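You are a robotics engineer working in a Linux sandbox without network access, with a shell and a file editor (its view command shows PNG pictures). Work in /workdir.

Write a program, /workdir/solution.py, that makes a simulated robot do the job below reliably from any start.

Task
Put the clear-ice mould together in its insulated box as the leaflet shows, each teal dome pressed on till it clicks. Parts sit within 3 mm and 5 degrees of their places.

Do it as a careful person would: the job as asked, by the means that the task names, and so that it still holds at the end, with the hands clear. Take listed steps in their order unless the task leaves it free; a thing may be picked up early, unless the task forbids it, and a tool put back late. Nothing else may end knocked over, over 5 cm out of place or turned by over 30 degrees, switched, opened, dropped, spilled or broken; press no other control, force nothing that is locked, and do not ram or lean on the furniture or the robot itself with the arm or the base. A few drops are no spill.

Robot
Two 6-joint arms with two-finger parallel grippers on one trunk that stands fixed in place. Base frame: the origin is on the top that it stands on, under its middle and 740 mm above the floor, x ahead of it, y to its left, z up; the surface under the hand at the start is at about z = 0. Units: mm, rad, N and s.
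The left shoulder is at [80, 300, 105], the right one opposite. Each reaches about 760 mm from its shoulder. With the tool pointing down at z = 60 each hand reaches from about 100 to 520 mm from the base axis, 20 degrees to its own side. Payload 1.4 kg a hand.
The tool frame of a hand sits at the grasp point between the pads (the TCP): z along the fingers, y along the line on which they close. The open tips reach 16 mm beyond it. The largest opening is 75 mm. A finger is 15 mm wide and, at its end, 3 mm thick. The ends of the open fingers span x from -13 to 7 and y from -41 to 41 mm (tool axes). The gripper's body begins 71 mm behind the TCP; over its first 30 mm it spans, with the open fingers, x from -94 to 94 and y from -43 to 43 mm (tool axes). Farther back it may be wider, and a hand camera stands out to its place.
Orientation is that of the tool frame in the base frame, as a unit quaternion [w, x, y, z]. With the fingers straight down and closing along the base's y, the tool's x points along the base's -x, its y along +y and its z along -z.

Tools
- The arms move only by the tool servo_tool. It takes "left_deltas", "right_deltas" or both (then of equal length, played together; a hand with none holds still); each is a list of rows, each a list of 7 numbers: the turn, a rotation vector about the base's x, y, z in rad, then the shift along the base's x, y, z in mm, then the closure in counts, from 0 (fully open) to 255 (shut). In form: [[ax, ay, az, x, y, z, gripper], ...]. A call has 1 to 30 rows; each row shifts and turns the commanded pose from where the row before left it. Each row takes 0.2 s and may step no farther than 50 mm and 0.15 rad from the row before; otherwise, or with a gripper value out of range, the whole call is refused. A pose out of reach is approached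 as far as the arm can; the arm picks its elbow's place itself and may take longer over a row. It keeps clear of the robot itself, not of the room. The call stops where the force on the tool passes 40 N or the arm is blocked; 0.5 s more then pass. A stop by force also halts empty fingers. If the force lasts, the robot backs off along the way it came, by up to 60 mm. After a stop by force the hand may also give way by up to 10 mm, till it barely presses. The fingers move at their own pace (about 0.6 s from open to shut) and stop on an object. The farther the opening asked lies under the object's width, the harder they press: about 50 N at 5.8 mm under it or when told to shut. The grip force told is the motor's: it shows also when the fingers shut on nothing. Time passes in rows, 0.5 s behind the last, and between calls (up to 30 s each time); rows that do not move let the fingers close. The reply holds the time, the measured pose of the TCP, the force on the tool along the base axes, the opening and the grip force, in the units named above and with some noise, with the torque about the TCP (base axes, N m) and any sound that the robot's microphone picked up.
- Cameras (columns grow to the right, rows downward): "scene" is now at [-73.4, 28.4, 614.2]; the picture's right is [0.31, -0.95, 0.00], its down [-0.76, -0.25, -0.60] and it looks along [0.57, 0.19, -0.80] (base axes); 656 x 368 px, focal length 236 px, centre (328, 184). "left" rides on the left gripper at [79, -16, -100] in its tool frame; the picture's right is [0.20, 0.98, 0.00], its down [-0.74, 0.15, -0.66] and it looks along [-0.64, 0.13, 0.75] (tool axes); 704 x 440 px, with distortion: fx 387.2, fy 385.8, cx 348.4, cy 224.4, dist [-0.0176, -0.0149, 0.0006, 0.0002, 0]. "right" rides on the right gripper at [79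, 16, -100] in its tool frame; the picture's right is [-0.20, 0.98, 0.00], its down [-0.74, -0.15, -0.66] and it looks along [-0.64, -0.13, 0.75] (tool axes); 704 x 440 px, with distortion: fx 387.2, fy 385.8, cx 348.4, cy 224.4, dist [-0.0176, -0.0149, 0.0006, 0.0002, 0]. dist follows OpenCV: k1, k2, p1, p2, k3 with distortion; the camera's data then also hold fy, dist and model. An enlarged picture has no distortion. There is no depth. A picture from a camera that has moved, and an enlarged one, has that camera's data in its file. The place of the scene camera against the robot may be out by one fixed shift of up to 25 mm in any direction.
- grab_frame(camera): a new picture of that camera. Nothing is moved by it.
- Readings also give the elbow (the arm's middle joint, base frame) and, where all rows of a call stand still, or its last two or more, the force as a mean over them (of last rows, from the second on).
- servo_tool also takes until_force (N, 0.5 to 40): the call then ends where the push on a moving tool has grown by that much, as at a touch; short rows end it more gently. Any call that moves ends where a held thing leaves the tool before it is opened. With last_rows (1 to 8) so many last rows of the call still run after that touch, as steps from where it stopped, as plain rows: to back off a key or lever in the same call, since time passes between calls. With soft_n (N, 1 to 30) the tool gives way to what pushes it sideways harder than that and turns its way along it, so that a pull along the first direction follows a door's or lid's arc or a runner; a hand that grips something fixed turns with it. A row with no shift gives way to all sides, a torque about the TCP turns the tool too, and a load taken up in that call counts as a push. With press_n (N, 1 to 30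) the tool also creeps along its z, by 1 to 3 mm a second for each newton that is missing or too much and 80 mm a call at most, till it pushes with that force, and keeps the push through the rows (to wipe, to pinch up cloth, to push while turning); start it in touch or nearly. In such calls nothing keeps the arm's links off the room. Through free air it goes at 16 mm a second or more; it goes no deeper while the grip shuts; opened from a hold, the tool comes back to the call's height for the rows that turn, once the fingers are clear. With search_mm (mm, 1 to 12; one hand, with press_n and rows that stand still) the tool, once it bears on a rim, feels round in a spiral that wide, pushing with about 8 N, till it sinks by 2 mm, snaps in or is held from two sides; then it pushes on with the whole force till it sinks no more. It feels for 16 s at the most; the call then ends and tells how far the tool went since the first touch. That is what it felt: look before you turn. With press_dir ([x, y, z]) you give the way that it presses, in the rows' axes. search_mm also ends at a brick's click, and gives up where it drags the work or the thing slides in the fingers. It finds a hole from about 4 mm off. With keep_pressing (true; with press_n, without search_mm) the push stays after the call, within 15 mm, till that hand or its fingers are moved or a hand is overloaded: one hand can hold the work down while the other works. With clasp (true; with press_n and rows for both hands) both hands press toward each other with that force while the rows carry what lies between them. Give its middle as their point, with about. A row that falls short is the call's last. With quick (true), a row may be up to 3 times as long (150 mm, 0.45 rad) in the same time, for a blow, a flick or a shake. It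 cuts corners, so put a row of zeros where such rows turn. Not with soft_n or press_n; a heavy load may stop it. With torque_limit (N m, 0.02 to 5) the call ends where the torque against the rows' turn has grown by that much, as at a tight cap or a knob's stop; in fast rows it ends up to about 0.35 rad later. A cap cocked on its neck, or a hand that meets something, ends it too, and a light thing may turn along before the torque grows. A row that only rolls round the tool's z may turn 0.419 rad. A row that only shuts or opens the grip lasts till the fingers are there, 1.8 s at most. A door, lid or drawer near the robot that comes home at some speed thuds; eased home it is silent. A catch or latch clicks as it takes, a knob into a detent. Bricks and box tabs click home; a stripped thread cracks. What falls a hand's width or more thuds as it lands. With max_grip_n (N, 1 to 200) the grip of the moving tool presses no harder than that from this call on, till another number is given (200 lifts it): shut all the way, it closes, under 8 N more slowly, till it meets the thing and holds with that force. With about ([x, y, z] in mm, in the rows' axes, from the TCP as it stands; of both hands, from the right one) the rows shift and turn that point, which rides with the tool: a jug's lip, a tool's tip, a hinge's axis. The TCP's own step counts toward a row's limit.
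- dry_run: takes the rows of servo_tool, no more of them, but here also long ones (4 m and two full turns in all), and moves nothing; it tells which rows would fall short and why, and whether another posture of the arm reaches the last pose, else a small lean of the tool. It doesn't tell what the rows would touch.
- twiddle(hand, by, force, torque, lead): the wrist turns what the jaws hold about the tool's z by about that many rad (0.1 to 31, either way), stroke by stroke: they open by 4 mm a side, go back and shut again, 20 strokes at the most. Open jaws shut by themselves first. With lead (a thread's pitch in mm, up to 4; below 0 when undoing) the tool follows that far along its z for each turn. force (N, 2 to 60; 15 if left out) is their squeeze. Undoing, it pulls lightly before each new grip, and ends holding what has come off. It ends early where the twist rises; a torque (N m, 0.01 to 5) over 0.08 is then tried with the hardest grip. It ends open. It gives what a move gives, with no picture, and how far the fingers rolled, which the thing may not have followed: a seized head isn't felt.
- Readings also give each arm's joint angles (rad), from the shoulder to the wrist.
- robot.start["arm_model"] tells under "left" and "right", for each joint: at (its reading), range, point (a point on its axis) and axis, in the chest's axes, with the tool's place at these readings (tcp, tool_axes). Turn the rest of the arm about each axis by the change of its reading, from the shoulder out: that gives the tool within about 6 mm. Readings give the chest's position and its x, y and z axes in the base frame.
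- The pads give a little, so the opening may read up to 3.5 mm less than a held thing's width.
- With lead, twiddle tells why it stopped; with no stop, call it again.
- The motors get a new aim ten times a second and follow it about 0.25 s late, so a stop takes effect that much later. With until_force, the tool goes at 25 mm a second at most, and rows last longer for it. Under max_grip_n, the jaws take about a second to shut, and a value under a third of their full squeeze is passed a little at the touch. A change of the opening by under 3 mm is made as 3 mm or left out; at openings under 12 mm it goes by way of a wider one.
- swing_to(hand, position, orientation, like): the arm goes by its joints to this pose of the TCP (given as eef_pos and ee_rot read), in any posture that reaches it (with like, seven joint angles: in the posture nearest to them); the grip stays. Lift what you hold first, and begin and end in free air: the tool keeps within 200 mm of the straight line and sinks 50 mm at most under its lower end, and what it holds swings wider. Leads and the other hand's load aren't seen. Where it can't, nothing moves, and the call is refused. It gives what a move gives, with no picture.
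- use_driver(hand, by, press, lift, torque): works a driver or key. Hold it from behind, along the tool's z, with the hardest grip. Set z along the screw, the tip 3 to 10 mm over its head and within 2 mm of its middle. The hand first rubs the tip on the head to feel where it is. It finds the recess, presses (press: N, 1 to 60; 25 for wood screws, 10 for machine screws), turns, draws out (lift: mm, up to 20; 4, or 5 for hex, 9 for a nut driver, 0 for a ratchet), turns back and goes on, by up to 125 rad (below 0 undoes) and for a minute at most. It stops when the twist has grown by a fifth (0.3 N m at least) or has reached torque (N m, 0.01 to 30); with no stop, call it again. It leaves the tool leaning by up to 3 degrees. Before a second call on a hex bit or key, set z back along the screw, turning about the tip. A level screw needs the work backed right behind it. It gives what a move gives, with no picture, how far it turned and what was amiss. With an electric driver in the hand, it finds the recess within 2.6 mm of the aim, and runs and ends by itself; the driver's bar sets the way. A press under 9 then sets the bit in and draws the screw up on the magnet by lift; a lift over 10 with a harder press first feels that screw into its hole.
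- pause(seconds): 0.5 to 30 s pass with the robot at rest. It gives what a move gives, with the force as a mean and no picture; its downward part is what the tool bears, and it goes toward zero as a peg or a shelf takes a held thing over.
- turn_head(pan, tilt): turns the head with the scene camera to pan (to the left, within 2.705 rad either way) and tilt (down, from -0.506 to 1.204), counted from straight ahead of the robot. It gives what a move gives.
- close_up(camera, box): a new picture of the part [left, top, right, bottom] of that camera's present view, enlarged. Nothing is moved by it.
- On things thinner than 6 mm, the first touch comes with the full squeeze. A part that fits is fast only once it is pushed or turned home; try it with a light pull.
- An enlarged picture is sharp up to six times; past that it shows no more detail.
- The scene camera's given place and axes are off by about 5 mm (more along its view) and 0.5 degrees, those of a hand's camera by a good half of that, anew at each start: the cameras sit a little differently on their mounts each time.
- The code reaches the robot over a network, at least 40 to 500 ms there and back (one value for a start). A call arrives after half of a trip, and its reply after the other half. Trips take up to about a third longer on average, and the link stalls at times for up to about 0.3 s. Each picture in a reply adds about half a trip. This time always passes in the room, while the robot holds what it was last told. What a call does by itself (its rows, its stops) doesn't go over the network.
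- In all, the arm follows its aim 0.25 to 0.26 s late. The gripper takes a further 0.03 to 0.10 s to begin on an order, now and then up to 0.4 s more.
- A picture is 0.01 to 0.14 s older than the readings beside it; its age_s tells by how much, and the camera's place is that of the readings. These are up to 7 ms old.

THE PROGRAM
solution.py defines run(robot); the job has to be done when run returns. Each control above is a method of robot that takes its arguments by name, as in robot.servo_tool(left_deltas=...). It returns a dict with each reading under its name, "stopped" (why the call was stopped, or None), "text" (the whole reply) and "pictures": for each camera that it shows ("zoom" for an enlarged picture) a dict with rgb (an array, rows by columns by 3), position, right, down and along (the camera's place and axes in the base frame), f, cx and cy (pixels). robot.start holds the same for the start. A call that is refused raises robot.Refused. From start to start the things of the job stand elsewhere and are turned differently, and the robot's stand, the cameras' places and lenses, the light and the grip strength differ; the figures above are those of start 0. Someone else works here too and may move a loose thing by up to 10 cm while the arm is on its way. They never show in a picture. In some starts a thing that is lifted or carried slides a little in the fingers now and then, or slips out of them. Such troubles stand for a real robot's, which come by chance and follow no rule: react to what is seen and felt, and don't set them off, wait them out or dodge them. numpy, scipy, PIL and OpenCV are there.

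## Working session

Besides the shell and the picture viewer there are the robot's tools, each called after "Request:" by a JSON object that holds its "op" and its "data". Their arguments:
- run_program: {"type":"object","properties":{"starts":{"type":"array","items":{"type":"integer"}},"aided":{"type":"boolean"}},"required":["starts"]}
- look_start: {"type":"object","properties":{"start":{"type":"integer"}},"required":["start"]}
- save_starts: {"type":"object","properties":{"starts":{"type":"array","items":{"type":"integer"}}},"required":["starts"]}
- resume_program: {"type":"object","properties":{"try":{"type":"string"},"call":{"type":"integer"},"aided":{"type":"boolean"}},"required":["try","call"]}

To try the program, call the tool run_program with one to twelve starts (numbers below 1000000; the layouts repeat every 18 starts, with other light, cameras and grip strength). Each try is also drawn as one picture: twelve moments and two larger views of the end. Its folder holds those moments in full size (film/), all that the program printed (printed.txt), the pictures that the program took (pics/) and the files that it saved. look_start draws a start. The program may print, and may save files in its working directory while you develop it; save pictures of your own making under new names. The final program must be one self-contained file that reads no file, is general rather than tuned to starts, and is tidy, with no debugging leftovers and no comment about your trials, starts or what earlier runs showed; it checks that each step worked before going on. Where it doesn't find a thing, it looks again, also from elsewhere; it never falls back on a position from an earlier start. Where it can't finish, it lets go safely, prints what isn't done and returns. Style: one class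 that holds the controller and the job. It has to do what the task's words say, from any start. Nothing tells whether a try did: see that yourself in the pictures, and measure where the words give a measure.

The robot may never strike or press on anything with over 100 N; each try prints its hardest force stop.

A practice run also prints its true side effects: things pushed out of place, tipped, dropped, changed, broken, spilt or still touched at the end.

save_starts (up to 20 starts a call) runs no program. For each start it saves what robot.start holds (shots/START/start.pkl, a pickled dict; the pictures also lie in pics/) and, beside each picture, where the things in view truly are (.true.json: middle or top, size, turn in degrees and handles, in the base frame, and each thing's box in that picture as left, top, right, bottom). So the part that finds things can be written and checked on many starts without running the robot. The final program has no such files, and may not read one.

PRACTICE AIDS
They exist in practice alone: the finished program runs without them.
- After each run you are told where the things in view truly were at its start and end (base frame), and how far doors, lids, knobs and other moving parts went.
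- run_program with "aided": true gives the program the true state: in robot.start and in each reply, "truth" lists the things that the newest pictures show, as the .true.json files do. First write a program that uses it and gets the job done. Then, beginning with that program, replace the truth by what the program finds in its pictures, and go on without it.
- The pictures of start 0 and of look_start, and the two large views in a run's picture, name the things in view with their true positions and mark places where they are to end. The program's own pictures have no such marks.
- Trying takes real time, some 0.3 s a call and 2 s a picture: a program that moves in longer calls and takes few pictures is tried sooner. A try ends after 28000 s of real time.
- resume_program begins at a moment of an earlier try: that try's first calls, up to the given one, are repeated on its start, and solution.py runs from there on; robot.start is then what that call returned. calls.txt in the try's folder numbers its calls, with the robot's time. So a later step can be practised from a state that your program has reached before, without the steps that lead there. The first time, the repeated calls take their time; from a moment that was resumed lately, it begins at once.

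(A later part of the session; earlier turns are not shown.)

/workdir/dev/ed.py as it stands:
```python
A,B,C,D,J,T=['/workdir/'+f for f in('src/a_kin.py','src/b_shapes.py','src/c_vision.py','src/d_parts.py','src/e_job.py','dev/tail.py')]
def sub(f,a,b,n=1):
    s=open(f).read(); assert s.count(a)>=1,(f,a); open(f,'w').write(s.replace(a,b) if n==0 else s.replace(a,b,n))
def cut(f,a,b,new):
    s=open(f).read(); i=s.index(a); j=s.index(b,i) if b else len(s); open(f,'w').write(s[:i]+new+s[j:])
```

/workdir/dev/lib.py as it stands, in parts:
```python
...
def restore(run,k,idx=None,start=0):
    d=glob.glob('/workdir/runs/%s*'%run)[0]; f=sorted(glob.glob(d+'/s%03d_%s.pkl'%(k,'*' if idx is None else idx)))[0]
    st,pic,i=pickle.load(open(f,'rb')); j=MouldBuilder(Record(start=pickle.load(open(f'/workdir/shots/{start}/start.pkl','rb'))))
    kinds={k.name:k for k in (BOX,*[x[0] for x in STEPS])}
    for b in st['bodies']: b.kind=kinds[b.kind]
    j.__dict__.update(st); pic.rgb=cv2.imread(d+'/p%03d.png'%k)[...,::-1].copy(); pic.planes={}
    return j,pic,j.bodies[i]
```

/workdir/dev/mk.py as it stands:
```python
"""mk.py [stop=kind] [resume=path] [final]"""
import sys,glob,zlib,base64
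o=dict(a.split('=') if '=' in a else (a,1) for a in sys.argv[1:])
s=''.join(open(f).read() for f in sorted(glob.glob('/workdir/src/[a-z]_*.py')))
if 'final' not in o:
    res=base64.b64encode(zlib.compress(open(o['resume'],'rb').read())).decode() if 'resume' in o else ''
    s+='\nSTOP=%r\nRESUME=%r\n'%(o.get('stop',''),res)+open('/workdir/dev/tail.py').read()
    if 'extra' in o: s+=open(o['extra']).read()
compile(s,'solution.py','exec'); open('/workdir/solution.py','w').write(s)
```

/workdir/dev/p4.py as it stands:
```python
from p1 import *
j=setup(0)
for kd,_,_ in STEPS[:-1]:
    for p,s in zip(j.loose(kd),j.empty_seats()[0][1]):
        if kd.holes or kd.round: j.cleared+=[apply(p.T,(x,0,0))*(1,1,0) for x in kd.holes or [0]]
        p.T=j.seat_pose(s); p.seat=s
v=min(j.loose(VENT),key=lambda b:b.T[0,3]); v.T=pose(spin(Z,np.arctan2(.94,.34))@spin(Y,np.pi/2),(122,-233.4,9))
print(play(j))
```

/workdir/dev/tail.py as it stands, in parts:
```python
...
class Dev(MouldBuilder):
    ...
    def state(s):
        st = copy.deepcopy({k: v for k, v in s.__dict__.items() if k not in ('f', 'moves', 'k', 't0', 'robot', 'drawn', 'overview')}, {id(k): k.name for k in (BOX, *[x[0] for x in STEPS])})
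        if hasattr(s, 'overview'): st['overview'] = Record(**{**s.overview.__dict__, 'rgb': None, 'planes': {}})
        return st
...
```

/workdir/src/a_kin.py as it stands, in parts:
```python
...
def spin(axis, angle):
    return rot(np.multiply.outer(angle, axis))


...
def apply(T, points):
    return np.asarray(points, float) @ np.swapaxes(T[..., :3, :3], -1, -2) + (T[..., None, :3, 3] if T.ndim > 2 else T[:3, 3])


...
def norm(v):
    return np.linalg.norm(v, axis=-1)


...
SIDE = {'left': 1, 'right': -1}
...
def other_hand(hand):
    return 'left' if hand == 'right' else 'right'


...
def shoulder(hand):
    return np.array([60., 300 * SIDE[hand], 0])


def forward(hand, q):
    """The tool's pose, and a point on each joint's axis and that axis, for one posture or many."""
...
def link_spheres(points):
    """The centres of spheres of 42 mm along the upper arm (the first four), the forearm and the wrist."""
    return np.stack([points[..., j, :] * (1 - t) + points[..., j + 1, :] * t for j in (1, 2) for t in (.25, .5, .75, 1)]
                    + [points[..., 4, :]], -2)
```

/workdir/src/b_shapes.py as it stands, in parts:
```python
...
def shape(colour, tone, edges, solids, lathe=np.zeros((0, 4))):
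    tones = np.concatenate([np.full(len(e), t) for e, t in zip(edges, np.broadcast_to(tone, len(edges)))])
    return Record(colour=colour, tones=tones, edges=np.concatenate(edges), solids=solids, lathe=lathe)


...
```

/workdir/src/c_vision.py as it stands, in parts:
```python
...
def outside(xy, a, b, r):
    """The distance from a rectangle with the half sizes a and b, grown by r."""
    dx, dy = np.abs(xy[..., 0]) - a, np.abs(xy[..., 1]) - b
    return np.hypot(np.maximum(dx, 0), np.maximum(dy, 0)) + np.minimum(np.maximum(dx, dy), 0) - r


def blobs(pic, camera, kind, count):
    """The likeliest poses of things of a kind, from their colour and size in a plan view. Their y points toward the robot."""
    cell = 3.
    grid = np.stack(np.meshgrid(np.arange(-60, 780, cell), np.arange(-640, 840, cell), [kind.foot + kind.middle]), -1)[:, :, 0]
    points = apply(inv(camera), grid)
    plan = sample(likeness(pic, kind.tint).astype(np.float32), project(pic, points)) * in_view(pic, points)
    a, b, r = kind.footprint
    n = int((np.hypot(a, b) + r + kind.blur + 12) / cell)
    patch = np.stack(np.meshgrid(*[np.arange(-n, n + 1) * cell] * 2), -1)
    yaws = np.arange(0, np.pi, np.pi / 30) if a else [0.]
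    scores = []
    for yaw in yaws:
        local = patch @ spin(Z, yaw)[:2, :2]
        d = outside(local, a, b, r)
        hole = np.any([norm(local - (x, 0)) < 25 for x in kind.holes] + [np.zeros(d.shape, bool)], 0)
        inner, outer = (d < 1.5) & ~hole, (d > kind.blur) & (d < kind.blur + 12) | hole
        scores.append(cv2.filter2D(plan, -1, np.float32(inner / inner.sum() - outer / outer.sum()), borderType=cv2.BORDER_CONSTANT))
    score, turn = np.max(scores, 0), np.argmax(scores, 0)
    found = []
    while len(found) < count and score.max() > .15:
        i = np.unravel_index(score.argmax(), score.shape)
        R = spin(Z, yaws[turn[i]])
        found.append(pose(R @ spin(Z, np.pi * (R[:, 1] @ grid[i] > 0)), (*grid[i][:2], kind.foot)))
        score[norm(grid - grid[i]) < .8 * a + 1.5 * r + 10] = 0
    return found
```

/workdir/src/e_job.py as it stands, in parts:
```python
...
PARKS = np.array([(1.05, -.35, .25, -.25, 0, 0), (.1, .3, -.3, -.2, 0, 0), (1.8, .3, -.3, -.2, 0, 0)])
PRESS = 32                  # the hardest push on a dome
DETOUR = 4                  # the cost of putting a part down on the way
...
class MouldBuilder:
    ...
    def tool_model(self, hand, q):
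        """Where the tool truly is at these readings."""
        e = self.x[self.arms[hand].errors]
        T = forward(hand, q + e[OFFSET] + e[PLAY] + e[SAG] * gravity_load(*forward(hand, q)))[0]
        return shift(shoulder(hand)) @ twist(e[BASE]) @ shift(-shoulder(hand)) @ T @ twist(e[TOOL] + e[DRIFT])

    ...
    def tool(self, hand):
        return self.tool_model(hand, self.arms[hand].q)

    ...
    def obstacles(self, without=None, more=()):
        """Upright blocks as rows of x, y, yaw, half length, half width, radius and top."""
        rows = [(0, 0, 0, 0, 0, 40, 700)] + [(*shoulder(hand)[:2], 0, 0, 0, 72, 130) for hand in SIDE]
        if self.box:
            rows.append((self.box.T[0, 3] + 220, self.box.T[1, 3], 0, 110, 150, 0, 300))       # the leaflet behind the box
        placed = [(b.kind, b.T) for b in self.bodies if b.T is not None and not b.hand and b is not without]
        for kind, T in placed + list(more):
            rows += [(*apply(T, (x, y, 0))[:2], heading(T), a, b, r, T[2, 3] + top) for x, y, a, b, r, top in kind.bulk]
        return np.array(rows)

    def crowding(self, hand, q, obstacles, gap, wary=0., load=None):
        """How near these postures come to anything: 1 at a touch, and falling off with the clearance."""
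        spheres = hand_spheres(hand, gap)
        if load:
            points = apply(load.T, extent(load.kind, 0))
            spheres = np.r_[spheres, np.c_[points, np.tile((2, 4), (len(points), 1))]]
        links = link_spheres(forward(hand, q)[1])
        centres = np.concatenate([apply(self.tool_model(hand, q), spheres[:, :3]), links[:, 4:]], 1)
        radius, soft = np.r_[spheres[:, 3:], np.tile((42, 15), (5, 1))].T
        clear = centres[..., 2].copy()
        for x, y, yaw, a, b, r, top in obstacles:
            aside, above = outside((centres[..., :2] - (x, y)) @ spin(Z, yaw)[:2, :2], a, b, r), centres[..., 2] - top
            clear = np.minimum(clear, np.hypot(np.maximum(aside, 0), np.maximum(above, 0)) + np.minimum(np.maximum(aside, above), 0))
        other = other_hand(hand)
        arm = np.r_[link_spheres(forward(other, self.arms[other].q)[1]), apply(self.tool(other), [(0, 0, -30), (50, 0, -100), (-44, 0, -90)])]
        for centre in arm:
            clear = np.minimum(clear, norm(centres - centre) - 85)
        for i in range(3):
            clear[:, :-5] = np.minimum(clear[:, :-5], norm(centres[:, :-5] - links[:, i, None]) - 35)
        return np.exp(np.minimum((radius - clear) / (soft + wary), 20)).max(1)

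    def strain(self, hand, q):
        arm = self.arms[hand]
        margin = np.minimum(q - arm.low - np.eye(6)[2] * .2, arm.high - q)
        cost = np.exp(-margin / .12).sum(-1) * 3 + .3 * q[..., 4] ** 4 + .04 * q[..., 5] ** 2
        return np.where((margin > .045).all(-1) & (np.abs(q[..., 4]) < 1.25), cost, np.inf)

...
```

```bash
cd /workdir/dev; python3 - <<'E'
from ed import *
sub(J,"""        rows = [(0, 0, 0, 0, 0, 40, 700)] + [(*shoulder(hand)[:2], 0, 0, 0, 72, 130) for hand in SIDE]
""","""        rows = [(0, 0, 0, 0, 0, 40, 700)]                                                       # the head's mast
""")
cut(J,"        links = link_spheres(forward(hand, q)[1])\n","    def strain","""        told, joints, _ = forward(hand, q)
        links, other = link_spheres(joints), other_hand(hand)
        radius, soft = np.r_[spheres[:, 3:], np.tile((42, 15), (5, 1))].T
        true, told = (np.concatenate([apply(T, spheres[:, :3]), links[:, 4:]], 1) for T in (self.tool_model(hand, q), told))
        room, own = np.minimum(true[..., 2], clearance(true, obstacles)), clearance(told, ARM_BASES)
        for centre in np.r_[link_spheres(forward(other, self.arms[other].q)[1]), apply(self.tool(other), [(0, 0, -30), (50, 0, -100), (-44, 0, -90)])]:
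            own = np.minimum(own, norm(told - centre) - 75)
        for i in range(3):
            own[:, :-5] = np.minimum(own[:, :-5], norm(told[:, :-5] - links[:, i, None]) - 35)
        return np.exp(np.minimum(np.maximum((radius - room) / (soft + wary), (radius - own) / (soft + wary + 8)), 20)).max(1)

""")
sub(C,"def blobs(","""def clearance(points, blocks):
    \"\"\"The distance from the nearest of some upright blocks: rows of x, y, yaw, half length, half width, radius and top.\"\"\"
    clear = np.full(points.shape[:-1], np.inf)
    for x, y, yaw, a, b, r, top in blocks:
        aside, above = outside((points[..., :2] - (x, y)) @ spin(Z, yaw)[:2, :2], a, b, r), points[..., 2] - top
        clear = np.minimum(clear, np.hypot(np.maximum(aside, 0), np.maximum(above, 0)) + np.minimum(np.maximum(aside, above), 0))
    return clear


def blobs(""")
sub(J,"""        \"\"\"Upright blocks as rows of x, y, yaw, half length, half width, radius and top.\"\"\"
""","""        \"\"\"What stands on the table, as upright blocks.\"\"\"
""")
sub(J,"PRESS = 32 ","ARM_BASES = [(*shoulder(hand)[:2], 0, *size) for hand in SIDE for size in ((38, 102, 3, 65), (0, 0, 63, 127))]\nPRESS = 32 ")
E
python3 p4.py; (python3 p1.py 0 1 2 3 4 5 6 7 8 > /tmp/a.txt 2>&1 &  python3 p1.py 9 10 11 12 13 14 15 16 17 > /tmp/b.txt 2>&1; wait); cat /tmp/a.txt /tmp/b.txt | cut -c1-170
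```

```text
 | r30:0.5 l33:1.5 l48:5.1
0 [460  50]  | l33:1.6 l21:0.9 | l33:0.6 l30:0.4 | l21:0.9 | r21:1.9 l24:2.1 l15:1.5 | r27:2.3 r30:4.1 l42:3.8 | r30:0.5 l30:0.8 l33:1.5 14
1 [460   0]  | l36:2.2 l24:1.0 | l27:0.8 l39:1.3 | r24:0.9 | r24:2.0 r15:1.6 l30:2.3 | r24:2.5 r33:4.8 r18:1.7 | r33:0.8 l33:1.4 r27:0.5 14
2 [460 100]  | l30:1.6 l18:0.9 | l30:0.4 l24:0.5 | l18:0.8 | r27:2.0 r33:2.8 l24:2.2 | r30:3.4 l24:1.9 l15:1.6 | r33:0.8 l24:0.8 l42:2.4 15
3 [460 150]  | l30:1.8 l15:0.9 | l27:0.4 l24:0.3 | l15:0.9 | r33:2.7 l18:1.6 l27:2.0 | l21:1.8 l15:1.6 l36:2.7 | r39:1.4 l24:0.5 l21:0.7 16
4 [460 150]  | l30:1.8 l21:1.0 | l27:0.3 l30:0.7 | l12:0.9 | r30:2.5 l30:2.2 l39:3.7 | r42:5.8 l21:1.8 l15:1.5 | l27:0.6 l30:0.7 l21:1.0 15
5 [460   0]  | l36:2.2 l24:1.0 | l27:0.8 l39:1.4 | l24:1.0 | r24:2.0 r18:1.6 l36:3.8 | r24:2.4 r33:4.7 r18:1.7 | l33:1.0 l27:0.5 r27:0.5 14
6 [460   0]  | l36:2.2 l24:1.0 | l27:0.8 l39:1.3 | r18:2.4 | r24:1.9 r18:3.9 r33:2.4 | r24:2.5 l18:1.7 r18:1.7 | l30:0.7 l30:0.7 r27:0.5 14
7 [410 150]  | l18:1.2 l9:1.1 | l24:0.5 l6DET:7.2 l21:0.4 | l0:1.1 | r27:2.1 l12:1.4 l15:1.7 | r24:2.8 l18:1.6 l27:1.9 | r33:1.0 l30:0.7 l30:1.4 18
8 [460 100]  | l30:1.6 l18:0.9 | l27:0.7 l21:1.1 | l18:0.9 | r27:2.1 l15:1.6 l30:2.5 | r30:3.7 l21:1.8 l42:3.5 | r33:0.9 l27:0.5 l30:0.9 14
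9 [410 150]  | l18:1.0 l12:0.9 | l24:0.4 l21:0.3 | l3:0.9 | r24:2.0 l12:1.5 l27:2.0 | r24:2.8 l30:2.1 l9:1.9 | l24:0.4 l30:1.5 l42:2.4 16
10 [460 100]  | l30:1.6 l18:0.9 | l30:0.5 l27:0.3 | l15:1.0 | r24:2.0 r33:2.7 l24:1.9 | r33:3.7 l21:1.7 l30:2.2 | r33:0.8 l27:0.6 l24:0.4 15
11 [460  50]  | l33:1.7 l21:0.9 | l33:0.7 l27:0.4 | l21:0.9 | r21:1.9 l21:1.8 l12:1.5 | r21:1.8 r30:4.1 l39:3.2 | l33:1.4 l30:0.6 l42:2.4 15
12 [460 400]  | l30:2.3 l24:1.2 | l27:0.3 l30:0.4 | l9:1.0 | l18:1.8 l12:1.4 l9:1.7 | l18:1.6 l12:1.5 l18:2.5 | l24:0.5 l24:0.5 l21:0.5 15
13 [460 100]  | l30:1.6 l18:0.9 | l30:0.5 l27:0.3 | l15:0.8 | r24:2.1 l15:1.5 l33:2.7 | r24:3.0 r36:5.5 l24:1.8 | r33:0.8 l30:0.8 l24:0.9 15
14 [460  50]  | l33:1.7 l21:0.9 | l33:0.7 l30:0.4 | l18:1.2 | r21:1.8 r30:2.2 l21:1.8 | r21:1.9 r30:3.9 l33:2.5 | r30:0.5 l27:0.5 l24:0.4 15
15 [460 100]  | l30:1.6 l18:0.9 | l27:0.7 l24:0.8 | l15:0.8 | r27:2.1 r33:2.7 l24:2.1 | r24:3.0 r39:5.9 l39:3.1 | r33:0.8 l27:0.5 l24:0.4 15
16 [460 100]  | l30:1.6 l18:0.9 | l30:0.6 l27:0.4 | l15:0.8 | r24:2.1 r36:2.9 l15:1.6 | r24:3.0 l27:2.0 l36:2.9 | r33:0.8 l27:0.6 l30:0.8 15
17 [460 150]  | l30:1.8 l15:0.9 | l27:0.5 l24:0.3 | l6:1.5 | r33:2.9 l15:1.5 l21:2.0 | r30:4.4 l30:2.1 l36:2.8 | l27:0.5 l24:0.5 l27:0.6 14
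```

```bash
cd /workdir; python3 dev/mk.py; df -h . | tail -1; du -sh runs/*| tail -6
```

```text
/dev/vda        252G  2.7G   79G   4% /
109M	runs/010_start9
353M	runs/011_start0
50M	runs/011_start12
118M	runs/011_start3
197M	runs/011_start9
5.3M	runs/012_start12
```

Request:
{"op": "run_program", "data": {"starts": [0,7,9,12,1,2,4,6,13,15,17,11]}}

```text
start 0: the program ran to its end; ended at 412 s after 275 calls; force stops 0; side effects: none; picture: runs/013_start0/film.png
truly, at the start (base frame, mm): long baffle middle [446.0, 334.0, 34.0], turned 172.0 degrees; short baffle middle [371.0, 272.0, 34.0], turned 172.0 degrees; long baffle middle [441.0, 298.0, 34.0], turned 172.0 degrees; short baffle middle [502.0, 254.0, 34.0], turned 172.0 degrees; mould deck middle [304.0, 56.0, 13.0], turned -89.0 degrees; lower ball mould middle [337.0, -136.0, 16.0], turned 0.0 degrees; overflow vent middle [145.0, -160.0, 13.0], turned 54.0 degrees; lower ball mould middle [173.0, 48.0, 16.0], turned -159.0 degrees; overflow vent middle [185.0, -234.0, 13.0], turned 180.0 degrees; lower ball mould middle [445.0, -143.0, 16.0], turned 111.0 degrees; overflow vent middle [472.0, -284.0, 13.0], turned -4.0 degrees; upper ball mould middle [538.0, -138.0, 18.0], turned 170.0 degrees; upper ball mould middle [400.0, -240.0, 18.0], turned 100.0 degrees; upper ball mould middle [611.0, -265.0, 18.0], turned -143.0 degrees; baffle holder middle [441.0, 298.0, 10.0], turned -98.0 degrees; button plate middle [440.0, -365.0, 17.0], turned 0.0 degrees
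truly, at the end (base frame, mm): long baffle middle [429.0, 49.0, 44.0], turned 90.0 degrees; mould deck middle [459.0, 50.0, 85.0], turned -90.0 degrees; lower ball mould middle [458.0, 50.0, 75.0], turned 18.0 degrees; overflow vent middle [145.0, -160.0, 13.0], turned 54.0 degrees; lower ball mould middle [458.0, 128.0, 75.0], turned -141.0 degrees; overflow vent middle [185.0, -234.0, 13.0], turned 180.0 degrees; lower ball mould middle [459.0, -29.0, 75.0], turned 176.0 degrees; overflow vent middle [472.0, -284.0, 13.0], turned -4.0 degrees; upper ball mould middle [538.0, -138.0, 18.0], turned 170.0 degrees; upper ball mould middle [400.0, -240.0, 18.0], turned 100.0 degrees; upper ball mould middle [611.0, -265.0, 18.0], turned -143.0 degrees; valve spring middle [266.0, -493.0, 16.0], turned 90.0 degrees; valve spring middle [266.0, -449.0, 16.0], turned 90.0 degrees; valve spring middle [266.0, -537.0, 16.0], turned 90.0 degrees; valve holder middle [290.0, -515.0, 6.0], turned -90.0 degrees; valve spring middle [266.0, -581.0, 16.0], turned 90.0 degrees
Stopped: no hand can bring a cup to its place.
Not in place: 1 x cup
Not in place: 3 x dome
Not in place: 3 x vent
calls 275 robot s 412.0 real s 686

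start 7: the program ran to its end; ended at 1264 s after 822 calls; force stops 2, the hardest at 43 N; side effects: none; picture: runs/013_start7/film.png
truly, at the start (base frame, mm): long baffle middle [260.0, 432.0, 34.0], turned -179.0 degrees; short baffle middle [196.0, 359.0, 34.0], turned -179.0 degrees; long baffle middle [261.0, 396.0, 34.0], turned -179.0 degrees; short baffle middle [328.0, 362.0, 34.0], turned -179.0 degrees; mould deck middle [201.0, 122.0, 13.0], turned 107.0 degrees; lower ball mould middle [277.0, -52.0, 16.0], turned 85.0 degrees; overflow vent middle [129.0, -183.0, 13.0], turned -44.0 degrees; lower ball mould middle [356.0, -51.0, 16.0], turned 93.0 degrees; overflow vent middle [237.0, -231.0, 13.0], turned 21.0 degrees; lower ball mould middle [455.0, -54.0, 16.0], turned 93.0 degrees; overflow vent middle [96.0, -45.0, 13.0], turned -179.0 degrees; upper ball mould middle [278.0, -142.0, 18.0], turned 84.0 degrees; upper ball mould middle [400.0, -133.0, 18.0], turned 90.0 degrees; upper ball mould middle [528.0, -186.0, 18.0], turned 59.0 degrees; button plate middle [390.0, -265.0, 17.0], turned 0.0 degrees; plate rest middle [390.0, -265.0, 7.0], turned 0.0 degrees
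truly, at the end (base frame, mm): long baffle middle [387.0, 158.0, 44.0], turned 92.0 degrees; mould deck middle [419.0, 158.0, 85.0], turned 92.0 degrees; lower ball mould middle [420.0, 80.0, 75.0], turned 80.0 degrees; overflow vent middle [129.0, -183.0, 13.0], turned -44.0 degrees; lower ball mould middle [418.0, 157.0, 75.0], turned 124.0 degrees; overflow vent middle [237.0, -231.0, 13.0], turned 21.0 degrees; lower ball mould middle [416.0, 235.0, 75.0], turned 53.0 degrees; overflow vent middle [96.0, -45.0, 13.0], turned -179.0 degrees; upper ball mould middle [416.0, 235.0, 105.0], turned 129.0 degrees; upper ball mould middle [418.0, 157.0, 105.0], turned 132.0 degrees; upper ball mould middle [420.0, 80.0, 105.0], turned 120.0 degrees; valve spring middle [216.0, -481.0, 16.0], turned 90.0 degrees; valve spring middle [216.0, -437.0, 16.0], turned 90.0 degrees; valve spring middle [216.0, -525.0, 16.0], turned 90.0 degrees; valve spring middle [216.0, -393.0, 16.0], turned 90.0 degrees; valve spool middle [264.0, -481.0, 22.0], turned 90.0 degrees
solution.py:890: UserWarning: Gimbal lock detected. Setting third angle to zero since it is not possible to uniquely determine all angles.
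  fits += filter(None, [self.track(near, body, .45, trial=True)])
Stopped: a dome was not found.
Not in place: 1 x dome
Not in place: 3 x vent
calls 822 robot s 1264.1 real s 2229

start 9: the program ran to its end; ended at 1108 s after 718 calls; force stops 0; side effects: sg spring0 tipped; sg spring0 was pushed out of place; picture: runs/013_start9/film.png
truly, at the start (base frame, mm): long baffle middle [362.0, 442.0, 34.0], turned -160.0 degrees; short baffle middle [325.0, 351.0, 34.0], turned -160.0 degrees; long baffle middle [374.0, 408.0, 34.0], turned -160.0 degrees; short baffle middle [449.0, 397.0, 34.0], turned -160.0 degrees; mould deck middle [250.0, 150.0, 13.0], turned -90.0 degrees; lower ball mould middle [288.0, -33.0, 16.0], turned 84.0 degrees; overflow vent middle [40.0, -86.0, 13.0], turned 108.0 degrees; lower ball mould middle [417.0, -46.0, 16.0], turned -173.0 degrees; overflow vent middle [142.0, -224.0, 13.0], turned 57.0 degrees; lower ball mould middle [355.0, -140.0, 16.0], turned 159.0 degrees; overflow vent middle [238.0, -148.0, 13.0], turned 5.0 degrees; upper ball mould middle [145.0, 195.0, 18.0], turned 93.0 degrees; upper ball mould middle [250.0, -238.0, 18.0], turned -4.0 degrees; upper ball mould middle [549.0, -153.0, 18.0], turned 114.0 degrees; button plate middle [390.0, -265.0, 17.0], turned 0.0 degrees; plate rest middle [390.0, -265.0, 7.0], turned 0.0 degrees
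truly, at the end (base frame, mm): long baffle middle [379.0, 149.0, 44.0], turned 90.0 degrees; mould deck middle [410.0, 151.0, 85.0], turned -90.0 degrees; lower ball mould middle [410.0, 73.0, 75.0], turned 138.0 degrees; overflow vent middle [40.0, -86.0, 13.0], turned 108.0 degrees; lower ball mould middle [409.0, 228.0, 75.0], turned -143.0 degrees; overflow vent middle [410.0, 72.0, 125.0], turned 16.0 degrees; lower ball mould middle [410.0, 150.0, 75.0], turned -172.0 degrees; overflow vent middle [410.0, 151.0, 125.0], turned -25.0 degrees; upper ball mould middle [409.0, 228.0, 105.0], turned 171.0 degrees; upper ball mould middle [410.0, 150.0, 105.0], turned -34.0 degrees; upper ball mould middle [410.0, 73.0, 105.0], turned 157.0 degrees; valve spring middle [216.0, -481.0, 16.0], turned 90.0 degrees; valve spring middle [216.0, -437.0, 16.0], turned 90.0 degrees; valve spring middle [216.0, -525.0, 16.0], turned 90.0 degrees; valve spool middle [264.0, -481.0, 22.0], turned 90.0 degrees; valve spring middle [216.0, -393.0, 16.0], turned 90.0 degrees
solution.py:890: UserWarning: Gimbal lock detected. Setting third angle to zero since it is not possible to uniquely determine all angles.
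  fits += filter(None, [self.track(near, body, .45, trial=True)])
Stopped: a vent was not found.
Not in place: 1 x vent
calls 718 robot s 1107.5 real s 1912

start 12: the program ran to its end; ended at 805 s after 557 calls; force stops 0; side effects: none; picture: runs/013_start12/film.png
truly, at the start (base frame, mm): long baffle middle [366.0, 675.0, 34.0], turned -170.0 degrees; short baffle middle [314.0, 593.0, 34.0], turned -170.0 degrees; long baffle middle [372.0, 640.0, 34.0], turned -170.0 degrees; short baffle middle [444.0, 616.0, 34.0], turned -170.0 degrees; mould deck middle [303.0, 387.0, 13.0], turned 94.0 degrees; lower ball mould middle [354.0, 152.0, 16.0], turned -60.0 degrees; overflow vent middle [165.0, 40.0, 13.0], turned -164.0 degrees; lower ball mould middle [144.0, 458.0, 16.0], turned 133.0 degrees; overflow vent middle [349.0, 224.0, 13.0], turned 57.0 degrees; lower ball mould middle [505.0, 178.0, 16.0], turned 84.0 degrees; overflow vent middle [411.0, 60.0, 13.0], turned 30.0 degrees; upper ball mould middle [304.0, 18.0, 18.0], turned -67.0 degrees; upper ball mould middle [137.0, 212.0, 18.0], turned -153.0 degrees; upper ball mould middle [472.0, 96.0, 18.0], turned -174.0 degrees; soda gun middle [440.0, -255.0, 55.0], turned -90.0 degrees; valve spool middle [314.0, -275.0, 22.0], turned 90.0 degrees
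truly, at the end (base frame, mm): long baffle middle [491.0, 400.0, 44.0], turned -90.0 degrees; short baffle middle [460.0, 439.0, 44.0], turned -180.0 degrees; long baffle middle [429.0, 400.0, 44.0], turned -90.0 degrees; short baffle middle [460.0, 361.0, 44.0], turned -180.0 degrees; mould deck middle [460.0, 401.0, 85.0], turned 90.0 degrees; lower ball mould middle [459.0, 479.0, 75.0], turned -6.0 degrees; overflow vent middle [459.0, 400.0, 125.0], turned -51.0 degrees; lower ball mould middle [461.0, 322.0, 75.0], turned -74.0 degrees; overflow vent middle [461.0, 323.0, 125.0], turned 13.0 degrees; lower ball mould middle [459.0, 400.0, 75.0], turned 126.0 degrees; overflow vent middle [459.0, 480.0, 125.0], turned 71.0 degrees; upper ball mould middle [459.0, 400.0, 105.0], turned 10.0 degrees; upper ball mould middle [461.0, 322.0, 105.0], turned 105.0 degrees; upper ball mould middle [459.0, 479.0, 105.0], turned -107.0 degrees; valve spring middle [266.0, -275.0, 16.0], turned 90.0 degrees; valve spool middle [314.0, -275.0, 22.0], turned 90.0 degrees
solution.py:890: UserWarning: Gimbal lock detected. Setting third angle to zero since it is not possible to uniquely determine all angles.
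  fits += filter(None, [self.track(near, body, .45, trial=True)])
solution.py:1351: UserWarning: Gimbal lock detected. Setting third angle to zero since it is not possible to uniquely determine all angles.
  move = self.plan(kind, seats)
calls 557 robot s 803.1 real s 1369

start 1: the program ran to its end; ended at 927 s after 509 calls; force stops 0; side effects: none; picture: runs/013_start1/film.png
truly, at the start (base frame, mm): long baffle middle [442.0, 296.0, 34.0], turned -174.0 degrees; short baffle middle [385.0, 217.0, 34.0], turned -174.0 degrees; long baffle middle [446.0, 260.0, 34.0], turned -174.0 degrees; short baffle middle [516.0, 232.0, 34.0], turned -174.0 degrees; mould deck middle [310.0, -9.0, 13.0], turned -93.0 degrees; lower ball mould middle [324.0, -197.0, 16.0], turned 94.0 degrees; overflow vent middle [189.0, 28.0, 13.0], turned -165.0 degrees; lower ball mould middle [440.0, -202.0, 16.0], turned -93.0 degrees; overflow vent middle [197.0, -242.0, 13.0], turned 144.0 degrees; lower ball mould middle [307.0, -379.0, 16.0], turned 127.0 degrees; overflow vent middle [636.0, -286.0, 13.0], turned 142.0 degrees; upper ball mould middle [331.0, -287.0, 18.0], turned 95.0 degrees; upper ball mould middle [502.0, -312.0, 18.0], turned 77.0 degrees; upper ball mould middle [539.0, -187.0, 18.0], turned -93.0 degrees; baffle holder middle [446.0, 260.0, 10.0], turned -84.0 degrees; button plate middle [440.0, -415.0, 17.0], turned 0.0 degrees
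truly, at the end (base frame, mm): long baffle middle [429.0, -1.0, 44.0], turned 90.0 degrees; mould deck middle [460.0, -1.0, 85.0], turned -90.0 degrees; lower ball mould middle [460.0, 78.0, 75.0], turned 161.0 degrees; overflow vent middle [459.0, 78.0, 125.0], turned -87.0 degrees; lower ball mould middle [459.0, -2.0, 75.0], turned -123.0 degrees; overflow vent middle [459.0, -2.0, 125.0], turned -154.0 degrees; lower ball mould middle [460.0, -80.0, 75.0], turned -176.0 degrees; overflow vent middle [460.0, -80.0, 125.0], turned -128.0 degrees; upper ball mould middle [460.0, -80.0, 105.0], turned 126.0 degrees; upper ball mould middle [459.0, -2.0, 105.0], turned 96.0 degrees; upper ball mould middle [460.0, 78.0, 105.0], turned -123.0 degrees; tap key middle [170.0, 578.0, 22.0], turned -90.0 degrees; valve spring middle [266.0, -499.0, 16.0], turned 90.0 degrees; valve spring middle [266.0, -543.0, 16.0], turned 90.0 degrees; bowl seal middle [260.0, 485.0, 4.0], turned 90.0 degrees; key holder middle [170.0, 605.0, 8.0], turned -90.0 degrees
calls 509 robot s 921.7 real s 1443

start 2: the program ran to its end; ended at 1346 s after 932 calls; force stops 0; side effects: none; picture: runs/013_start2/film.png
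truly, at the start (base frame, mm): long baffle middle [414.0, 367.0, 34.0], turned -174.0 degrees; short baffle middle [356.0, 288.0, 34.0], turned -174.0 degrees; long baffle middle [418.0, 331.0, 34.0], turned -174.0 degrees; short baffle middle [487.0, 302.0, 34.0], turned -174.0 degrees; mould deck middle [318.0, 126.0, 13.0], turned -90.0 degrees; lower ball mould middle [108.0, -130.0, 16.0], turned 3.0 degrees; overflow vent middle [218.0, 193.0, 13.0], turned 131.0 degrees; lower ball mould middle [429.0, -110.0, 16.0], turned 69.0 degrees; overflow vent middle [404.0, -185.0, 13.0], turned -97.0 degrees; lower ball mould middle [544.0, -129.0, 16.0], turned -176.0 degrees; overflow vent middle [201.0, -291.0, 13.0], turned -173.0 degrees; upper ball mould middle [326.0, -168.0, 18.0], turned -105.0 degrees; upper ball mould middle [317.0, -67.0, 18.0], turned 70.0 degrees; upper ball mould middle [621.0, -233.0, 18.0], turned -109.0 degrees; baffle holder middle [418.0, 331.0, 10.0], turned -84.0 degrees; button plate middle [440.0, -315.0, 17.0], turned 0.0 degrees
truly, at the end (base frame, mm): long baffle middle [429.0, 99.0, 44.0], turned 90.0 degrees; mould deck middle [461.0, 100.0, 85.0], turned -90.0 degrees; lower ball mould middle [461.0, 177.0, 75.0], turned 160.0 degrees; overflow vent middle [460.0, 100.0, 125.0], turned 101.0 degrees; lower ball mould middle [460.0, 100.0, 75.0], turned 39.0 degrees; overflow vent middle [461.0, 21.0, 125.0], turned -55.0 degrees; lower ball mould middle [461.0, 22.0, 75.0], turned -135.0 degrees; overflow vent middle [461.0, 177.0, 125.0], turned -41.0 degrees; upper ball mould middle [460.0, 100.0, 105.0], turned -123.0 degrees; upper ball mould middle [461.0, 177.0, 105.0], turned 61.0 degrees; upper ball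 mould middle [461.0, 22.0, 105.0], turned -32.0 degrees; valve spring middle [266.0, -487.0, 16.0], turned 90.0 degrees; valve spring middle [266.0, -531.0, 16.0], turned 90.0 degrees; valve holder middle [290.0, -465.0, 6.0], turned -90.0 degrees; valve spring middle [266.0, -575.0, 16.0], turned 90.0 degrees; tap key middle [170.0, 624.0, 22.0], turned -90.0 degrees
solution.py:890: UserWarning: Gimbal lock detected. Setting third angle to zero since it is not possible to uniquely determine all angles.
  fits += filter(None, [self.track(near, body, .45, trial=True)])
solution.py:1351: UserWarning: Gimbal lock detected. Setting third angle to zero since it is not possible to uniquely determine all angles.
  move = self.plan(kind, seats)
Stopped: a vent was not found.
Not in place: 1 x vent
calls 932 robot s 1345.8 real s 2184

start 4: the program ran to its end; ended at 586 s after 405 calls; force stops 0; side effects: none; picture: runs/013_start4/film.png
truly, at the start (base frame, mm): long baffle middle [460.0, 419.0, 34.0], turned 171.0 degrees; short baffle middle [384.0, 358.0, 34.0], turned 171.0 degrees; long baffle middle [454.0, 384.0, 34.0], turned 171.0 degrees; short baffle middle [514.0, 338.0, 34.0], turned 171.0 degrees; mould deck middle [305.0, 177.0, 13.0], turned -92.0 degrees; lower ball mould middle [351.0, -171.0, 16.0], turned 68.0 degrees; overflow vent middle [222.0, 296.0, 13.0], turned 165.0 degrees; lower ball mould middle [446.0, -163.0, 16.0], turned 68.0 degrees; overflow vent middle [123.0, -54.0, 13.0], turned -134.0 degrees; lower ball mould middle [530.0, -67.0, 16.0], turned -35.0 degrees; overflow vent middle [160.0, -157.0, 13.0], turned 139.0 degrees; upper ball mould middle [111.0, 34.0, 18.0], turned -111.0 degrees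; upper ball mould middle [672.0, -154.0, 18.0], turned -85.0 degrees; upper ball mould middle [342.0, -65.0, 18.0], turned -48.0 degrees; button plate middle [440.0, -265.0, 17.0], turned 0.0 degrees; plate rest middle [440.0, -265.0, 7.0], turned 0.0 degrees
truly, at the end (base frame, mm): short baffle middle [460.0, 111.0, 44.0], turned -179.0 degrees; long baffle middle [429.0, 150.0, 44.0], turned 90.0 degrees; short baffle middle [460.0, 189.0, 44.0], turned -179.0 degrees; mould deck middle [459.0, 149.0, 85.0], turned -90.0 degrees; lower ball mould middle [458.0, 71.0, 75.0], turned 111.0 degrees; overflow vent middle [222.0, 296.0, 13.0], turned 165.0 degrees; lower ball mould middle [459.0, 227.0, 75.0], turned 95.0 degrees; overflow vent middle [123.0, -54.0, 13.0], turned -134.0 degrees; lower ball mould middle [459.0, 149.0, 75.0], turned 175.0 degrees; overflow vent middle [160.0, -157.0, 13.0], turned 139.0 degrees; upper ball mould middle [458.0, 71.0, 105.0], turned 51.0 degrees; upper ball mould middle [747.0, -192.0, 18.0], turned -85.0 degrees; upper ball mould middle [459.0, 149.0, 105.0], turned -18.0 degrees; valve spring middle [266.0, -481.0, 16.0], turned 90.0 degrees; valve spring middle [266.0, -525.0, 16.0], turned 90.0 degrees; valve spool middle [314.0, -481.0, 22.0], turned 90.0 degrees
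solution.py:890: UserWarning: Gimbal lock detected. Setting third angle to zero since it is not possible to uniquely determine all angles.
  fits += filter(None, [self.track(near, body, .45, trial=True)])
Stopped: no hand can bring a dome to its place.
Not in place: 1 x dome
Not in place: 3 x vent
calls 405 robot s 586.0 real s 1035

start 6: the program ran to its end; ended at 105 s after 64 calls; force stops 0; side effects: none; picture: runs/013_start6/film.png
truly, at the start (base frame, mm): long baffle middle [409.0, 311.0, 34.0], turned -174.0 degrees; short baffle middle [351.0, 232.0, 34.0], turned -174.0 degrees; long baffle middle [413.0, 275.0, 34.0], turned -174.0 degrees; short baffle middle [482.0, 247.0, 34.0], turned -174.0 degrees; mould deck middle [170.0, 101.0, 13.0], turned 171.0 degrees; lower ball mould middle [163.0, -301.0, 16.0], turned -172.0 degrees; overflow vent middle [329.0, -394.0, 13.0], turned 34.0 degrees; lower ball mould middle [494.0, -228.0, 16.0], turned 94.0 degrees; overflow vent middle [109.0, -78.0, 13.0], turned 55.0 degrees; lower ball mould middle [604.0, -292.0, 16.0], turned 123.0 degrees; overflow vent middle [318.0, -125.0, 13.0], turned -27.0 degrees; upper ball mould middle [304.0, -45.0, 18.0], turned -45.0 degrees; upper ball mould middle [329.0, -218.0, 18.0], turned -20.0 degrees; upper ball mould middle [388.0, -311.0, 18.0], turned -163.0 degrees; baffle holder middle [413.0, 275.0, 10.0], turned -84.0 degrees; button plate middle [440.0, -415.0, 17.0], turned 0.0 degrees
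truly, at the end (base frame, mm): long baffle middle [409.0, 311.0, 34.0], turned -174.0 degrees; short baffle middle [351.0, 232.0, 34.0], turned -174.0 degrees; long baffle middle [491.0, 1.0, 44.0], turned 90.0 degrees; short baffle middle [482.0, 247.0, 34.0], turned -174.0 degrees; mould deck middle [170.0, 101.0, 13.0], turned 171.0 degrees; lower ball mould middle [163.0, -301.0, 16.0], turned -172.0 degrees; overflow vent middle [329.0, -394.0, 13.0], turned 34.0 degrees; lower ball mould middle [494.0, -228.0, 16.0], turned 94.0 degrees; overflow vent middle [109.0, -78.0, 13.0], turned 55.0 degrees; lower ball mould middle [604.0, -292.0, 16.0], turned 123.0 degrees; overflow vent middle [318.0, -125.0, 13.0], turned -27.0 degrees; upper ball mould middle [304.0, -45.0, 18.0], turned -45.0 degrees; upper ball mould middle [329.0, -218.0, 18.0], turned -20.0 degrees; upper ball mould middle [388.0, -311.0, 18.0], turned -163.0 degrees; bowl seal middle [260.0, 485.0, 4.0], turned 90.0 degrees; valve spring middle [266.0, -499.0, 16.0], turned 90.0 degrees
solution.py:890: UserWarning: Gimbal lock detected. Setting third angle to zero since it is not possible to uniquely determine all angles.
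  fits += filter(None, [self.track(near, body, .45, trial=True)])
Stopped: no hand can bring a long baffle to its place.
Not in place: 2 x long baffle
Not in place: 2 x short baffle
Not in place: 1 x deck
Not in place: 3 x cup
Not in place: 3 x dome
Not in place: 3 x vent
calls 64 robot s 105.0 real s 192

start 13: the program ran to its end; ended at 5128 s after 4228 calls; force stops 0; side effects: none; picture: runs/013_start13/film.png
truly, at the start (base frame, mm): long baffle middle [385.0, 406.0, 34.0], turned -167.0 degrees; short baffle middle [337.0, 321.0, 34.0], turned -167.0 degrees; long baffle middle [393.0, 371.0, 34.0], turned -167.0 degrees; short baffle middle [465.0, 350.0, 34.0], turned -167.0 degrees; mould deck middle [310.0, 90.0, 13.0], turned -95.0 degrees; lower ball mould middle [165.0, -23.0, 16.0], turned 122.0 degrees; overflow vent middle [211.0, 216.0, 13.0], turned -71.0 degrees; lower ball mould middle [375.0, -191.0, 16.0], turned -47.0 degrees; overflow vent middle [373.0, -82.0, 13.0], turned 88.0 degrees; lower ball mould middle [309.0, -290.0, 16.0], turned -91.0 degrees; overflow vent middle [583.0, -167.0, 13.0], turned -122.0 degrees; upper ball mould middle [506.0, -103.0, 18.0], turned -51.0 degrees; upper ball mould middle [166.0, -183.0, 18.0], turned -35.0 degrees; upper ball mould middle [478.0, -209.0, 18.0], turned 75.0 degrees; button plate middle [440.0, -315.0, 17.0], turned 0.0 degrees; plate rest middle [440.0, -315.0, 7.0], turned 0.0 degrees
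truly, at the end (base frame, mm): long baffle middle [491.0, 101.0, 44.0], turned 90.0 degrees; mould deck middle [460.0, 101.0, 85.0], turned -90.0 degrees; lower ball mould middle [459.0, 179.0, 75.0], turned 126.0 degrees; overflow vent middle [211.0, 216.0, 13.0], turned -71.0 degrees; lower ball mould middle [459.0, 101.0, 75.0], turned -20.0 degrees; overflow vent middle [373.0, -82.0, 13.0], turned 88.0 degrees; lower ball mould middle [460.0, 22.0, 75.0], turned -71.0 degrees; overflow vent middle [583.0, -167.0, 13.0], turned -122.0 degrees; upper ball mould middle [219.0, 38.0, 18.0], turned -63.0 degrees; upper ball mould middle [467.0, 105.0, 105.0], turned -30.0 degrees; upper ball mould middle [460.0, 22.0, 105.0], turned 113.0 degrees; valve spring middle [266.0, -487.0, 16.0], turned 90.0 degrees; valve spring middle [266.0, -531.0, 16.0], turned 90.0 degrees; tap key middle [170.0, 624.0, 22.0], turned -90.0 degrees; valve spring middle [266.0, -399.0, 16.0], turned 90.0 degrees; valve spring middle [266.0, -575.0, 16.0], turned 90.0 degrees
Stopped: too many moves have failed.
Not in place: 2 x dome
Not in place: 3 x vent
calls 4228 robot s 5128.1 real s 11766

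start 15: the program ran to its end; ended at 860 s after 536 calls; force stops 0; side effects: none; picture: runs/013_start15/film.png
truly, at the start (base frame, mm): long baffle middle [349.0, 368.0, 34.0], turned -169.0 degrees; short baffle middle [298.0, 284.0, 34.0], turned -169.0 degrees; long baffle middle [356.0, 332.0, 34.0], turned -169.0 degrees; short baffle middle [427.0, 310.0, 34.0], turned -169.0 degrees; mould deck middle [310.0, 76.0, 13.0], turned -90.0 degrees; lower ball mould middle [123.0, -142.0, 16.0], turned 71.0 degrees; overflow vent middle [357.0, -193.0, 13.0], turned 69.0 degrees; lower ball mould middle [430.0, -189.0, 16.0], turned 94.0 degrees; overflow vent middle [316.0, -88.0, 13.0], turned 164.0 degrees; lower ball mould middle [510.0, -126.0, 16.0], turned 85.0 degrees; overflow vent middle [179.0, -11.0, 13.0], turned -158.0 degrees; upper ball mould middle [272.0, -278.0, 18.0], turned -54.0 degrees; upper ball mould middle [655.0, -156.0, 18.0], turned 149.0 degrees; upper ball mould middle [553.0, -221.0, 18.0], turned 76.0 degrees; button plate middle [440.0, -315.0, 17.0], turned 0.0 degrees; baffle holder middle [356.0, 332.0, 10.0], turned -79.0 degrees
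truly, at the end (base frame, mm): long baffle middle [429.0, 100.0, 44.0], turned 90.0 degrees; mould deck middle [459.0, 101.0, 85.0], turned -90.0 degrees; lower ball mould middle [459.0, 23.0, 75.0], turned 149.0 degrees; overflow vent middle [458.0, 23.0, 125.0], turned 75.0 degrees; lower ball mould middle [458.0, 178.0, 75.0], turned 127.0 degrees; overflow vent middle [458.0, 178.0, 125.0], turned 158.0 degrees; lower ball mould middle [459.0, 100.0, 75.0], turned 116.0 degrees; overflow vent middle [459.0, 100.0, 125.0], turned 147.0 degrees; upper ball mould middle [459.0, 23.0, 105.0], turned -49.0 degrees; upper ball mould middle [458.0, 178.0, 105.0], turned 166.0 degrees; upper ball mould middle [459.0, 100.0, 105.0], turned 107.0 degrees; valve spring middle [266.0, -487.0, 16.0], turned 90.0 degrees; valve spring middle [266.0, -443.0, 16.0], turned 90.0 degrees; valve spring middle [266.0, -531.0, 16.0], turned 90.0 degrees; valve spring middle [266.0, -399.0, 16.0], turned 90.0 degrees; valve spring middle [266.0, -575.0, 16.0], turned 90.0 degrees
calls 536 robot s 855.9 real s 1430

start 17: the program ran to its end; ended at 433 s after 309 calls; force stops 0; side effects: none; picture: runs/013_start17/film.png
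truly, at the start (base frame, mm): long baffle middle [382.0, 426.0, 34.0], turned -169.0 degrees; short baffle middle [331.0, 342.0, 34.0], turned -169.0 degrees; long baffle middle [389.0, 390.0, 34.0], turned -169.0 degrees; short baffle middle [461.0, 368.0, 34.0], turned -169.0 degrees; mould deck middle [207.0, 135.0, 13.0], turned -74.0 degrees; lower ball mould middle [316.0, -55.0, 16.0], turned 46.0 degrees; overflow vent middle [335.0, 235.0, 13.0], turned 92.0 degrees; lower ball mould middle [413.0, -59.0, 16.0], turned 94.0 degrees; overflow vent middle [322.0, 76.0, 13.0], turned 153.0 degrees; lower ball mould middle [579.0, -71.0, 16.0], turned 105.0 degrees; overflow vent middle [120.0, -83.0, 13.0], turned -87.0 degrees; upper ball mould middle [321.0, -207.0, 18.0], turned -70.0 degrees; upper ball mould middle [444.0, -168.0, 18.0], turned 96.0 degrees; upper ball mould middle [551.0, -184.0, 18.0], turned -16.0 degrees; button plate middle [440.0, -265.0, 17.0], turned 0.0 degrees; plate rest middle [440.0, -265.0, 7.0], turned 0.0 degrees
truly, at the end (base frame, mm): long baffle middle [429.0, 151.0, 44.0], turned 90.0 degrees; long baffle middle [490.0, 151.0, 44.0], turned 90.0 degrees; mould deck middle [459.0, 151.0, 85.0], turned 90.0 degrees; lower ball mould middle [458.0, 73.0, 75.0], turned 76.0 degrees; overflow vent middle [335.0, 235.0, 13.0], turned 92.0 degrees; lower ball mould middle [458.0, 151.0, 75.0], turned 135.0 degrees; overflow vent middle [322.0, 76.0, 13.0], turned 153.0 degrees; lower ball mould middle [187.0, 207.0, 16.0], turned 177.0 degrees; overflow vent middle [120.0, -83.0, 13.0], turned -87.0 degrees; upper ball mould middle [321.0, -207.0, 18.0], turned -70.0 degrees; upper ball mould middle [444.0, -168.0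, 18.0], turned 96.0 degrees; upper ball mould middle [551.0, -184.0, 18.0], turned -16.0 degrees; valve spring middle [266.0, -481.0, 16.0], turned 90.0 degrees; valve spring middle [266.0, -437.0, 16.0], turned 90.0 degrees; valve spring middle [266.0, -525.0, 16.0], turned 90.0 degrees; valve spring middle [266.0, -393.0, 16.0], turned 90.0 degrees
Stopped: no hand can bring a cup to its place.
Not in place: 1 x cup
Not in place: 3 x dome
Not in place: 3 x vent
calls 309 robot s 432.7 real s 732

start 11: the program ran to its end; ended at 1013 s after 731 calls; force stops 0; side effects: none; picture: runs/013_start11/film.png
truly, at the start (base frame, mm): long baffle middle [384.0, 338.0, 34.0], turned -171.0 degrees; short baffle middle [330.0, 256.0, 34.0], turned -171.0 degrees; long baffle middle [389.0, 302.0, 34.0], turned -171.0 degrees; short baffle middle [460.0, 277.0, 34.0], turned -171.0 degrees; mould deck middle [304.0, 95.0, 13.0], turned -84.0 degrees; lower ball mould middle [169.0, 15.0, 16.0], turned -139.0 degrees; overflow vent middle [148.0, -194.0, 13.0], turned 34.0 degrees; lower ball mould middle [330.0, -96.0, 16.0], turned -74.0 degrees; overflow vent middle [169.0, -141.0, 13.0], turned 1.0 degrees; lower ball mould middle [463.0, -154.0, 16.0], turned -176.0 degrees; overflow vent middle [177.0, -257.0, 13.0], turned -90.0 degrees; upper ball mould middle [327.0, -255.0, 18.0], turned -8.0 degrees; upper ball mould middle [470.0, -273.0, 18.0], turned 60.0 degrees; upper ball mould middle [635.0, -298.0, 18.0], turned -73.0 degrees; baffle holder middle [389.0, 302.0, 10.0], turned -81.0 degrees; button plate middle [440.0, -365.0, 17.0], turned 0.0 degrees
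truly, at the end (base frame, mm): long baffle middle [429.0, 51.0, 44.0], turned 90.0 degrees; short baffle middle [460.0, 90.0, 44.0], turned -180.0 degrees; mould deck middle [461.0, 51.0, 85.0], turned -90.0 degrees; lower ball mould middle [461.0, 129.0, 75.0], turned -96.0 degrees; overflow vent middle [460.0, 49.0, 125.0], turned 87.0 degrees; lower ball mould middle [461.0, 50.0, 75.0], turned -79.0 degrees; overflow vent middle [461.0, 129.0, 125.0], turned 43.0 degrees; lower ball mould middle [460.0, -27.0, 75.0], turned 180.0 degrees; overflow vent middle [460.0, -27.0, 125.0], turned -12.0 degrees; upper ball mould middle [461.0, 50.0, 105.0], turned 22.0 degrees; upper ball mould middle [460.0, -27.0, 105.0], turned 114.0 degrees; upper ball mould middle [461.0, 129.0, 105.0], turned 48.0 degrees; valve spring middle [266.0, -493.0, 16.0], turned 90.0 degrees; valve spring middle [266.0, -449.0, 16.0], turned 90.0 degrees; bowl seal middle [260.0, 535.0, 4.0], turned 90.0 degrees; valve spring middle [266.0, -537.0, 16.0], turned 90.0 degrees
calls 731 robot s 1011.3 real s 1802
```

```bash
cd /workdir; for s in 0 6 17 4 7 9; do dev/sum.sh 013_start$s | awk -v s=$s '/^==/{p=($2=="013_start" s)} p' | cut -c1-170; done
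```

```text
== 013_start0
31 long l30: (-0.9 -0.3 0.7|0.4)
70 long l18: (-1.2 -0.1 0.3|0.2)
98 short l33: (-1.3 0.8 -0.5|0.3)
137 short l30: (-1.0 1.3 -0.5|0.4)
170 deck l18: (1.0 0.4 -0.2|0.2)
201 cup r48: (-1.8 -0.1 0.2|0)
222 cup r30: nopick
228 cup l30: (-0.9 -0.3 -0.7|0.3)
253 cup l12: False (0 2.5 -4.0|0.4) end@275 412s
== 013_start6
31 long l33: False (2.4 -4.7 3.8|2.3) end@64 105s
== 013_start17
26 long l24: (0.6 0.1 0.6|0.2)
74 long l12: (0.8 -0.4 0.2|0.2)
101 short l24: (0.1 -0.3 0.9|0.4)
128 short l24: (1.2 -0.8 1.8|0.2)
165 deck l6: (1.2 0.7 0.2|0.2)
202 cup l15: (0.1 0.4 -0.4|0.8)
229 cup l21: (-0.2 0.5 -0.4|0.4)
251 cup r33: detour
278 cup r30: detour end@309 433s
== 013_start4
26 long l30: (-0.8 0 1.0|0.4)
54 long l18: (-0.5 -0.1 0.5|0.3)
81 short l27: (0.7 1.0 1.4|0.5)
108 short l33: (1.3 0.6 1.4|0.9)
137 deck l9: (1.3 0.5 0.1|0.4)
162 cup l30: (-1.9 -0.1 -0.1|0.2)
188 cup l39: (1.1 -2.1 -1.0|0.4)
212 cup l36:
255 cup l37: False (-1.5 -3.0 -0.3|0.6)
284 cup l8: (0.4 -1.1 -0.9|1.9)
318 dome r42: detour nopick
325 dome l12: !snap@13 (-1.8 -0.2 0.4|0.4)
368 dome l24: !snap@17 (0.9 -0.8 -0.9|0.6) end@405 586s
== 013_start7
91 long l21: (-0.2 -0.3 0.5|0.3)
124 long l12: (-1.1 -0.1 0.2|0.2)
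152 short l24: (0 1.4 0.4|0.3)
183 short l6: detour
193 short l21: (0.6 0.1 0.5|0.2)
233 deck l0: (1.0 0.6 -0.2|0.3)
262 cup l15: (-1.4 -1.2 -1.7|0.2)
283 cup l15: (0 0.2 -0.7|0.4)
305 cup l36: LOWER-F@326 LOWER-F@335 LOWER-F@344
364 cup l34: (0.4 0 -0.2|0.2)
384 dome l18:
414 dome l18: !snap@13 (-0.2 -1.9 0.6|0.2)
446 dome l27: !snap@13 (-0.6 -2.2 0.4|0.3)
470 dome r42: PRESS-F@519
522 dome r32: !snap@15 False (4.3 -2.3 5.9|0.7)
562 dome r31: !stopped in row 2 (right hand): the force on the tool passed i PRESS-F@612 !stopped in row 2 (right hand): the force on the tool passed i
615 dome r34: PRESS-F@667
670 dome r29: PRESS-F@722
725 dome r30:
753 dome r48: nopick end@822 1264s
== 013_start9
91 long l15: (-0.9 0 0.6|0.3)
122 long l12: (-0.7 -0.5 0.2|0.1)
160 short l21: (-0.4 1.8 0.1|0.6)
184 short l21: (0 1.6 0.2|0.5)
210 deck l0: (0.8 0.4 0|0.2)
265 cup l12: (-0.1 -0.2 -0.3|0.6)
287 cup l27: (0.1 0 -0.2|0.3)
307 cup l15: (-0.1 0.9 -0.2|0.5)
329 dome r24: !snap@15 (-0.2 0.2 0.6|0.1)
358 dome r36: !snap@18 (-0.2 -0.6 0.5|0.2)
391 dome l30: !snap@17 (-0.5 0.2 -1.2|0.1)
506 vent r33: (0.5 -0.2 0.3|0.9)
608 vent r42: (0.1 0.8 0.2|0.3) end@718 1108s
```

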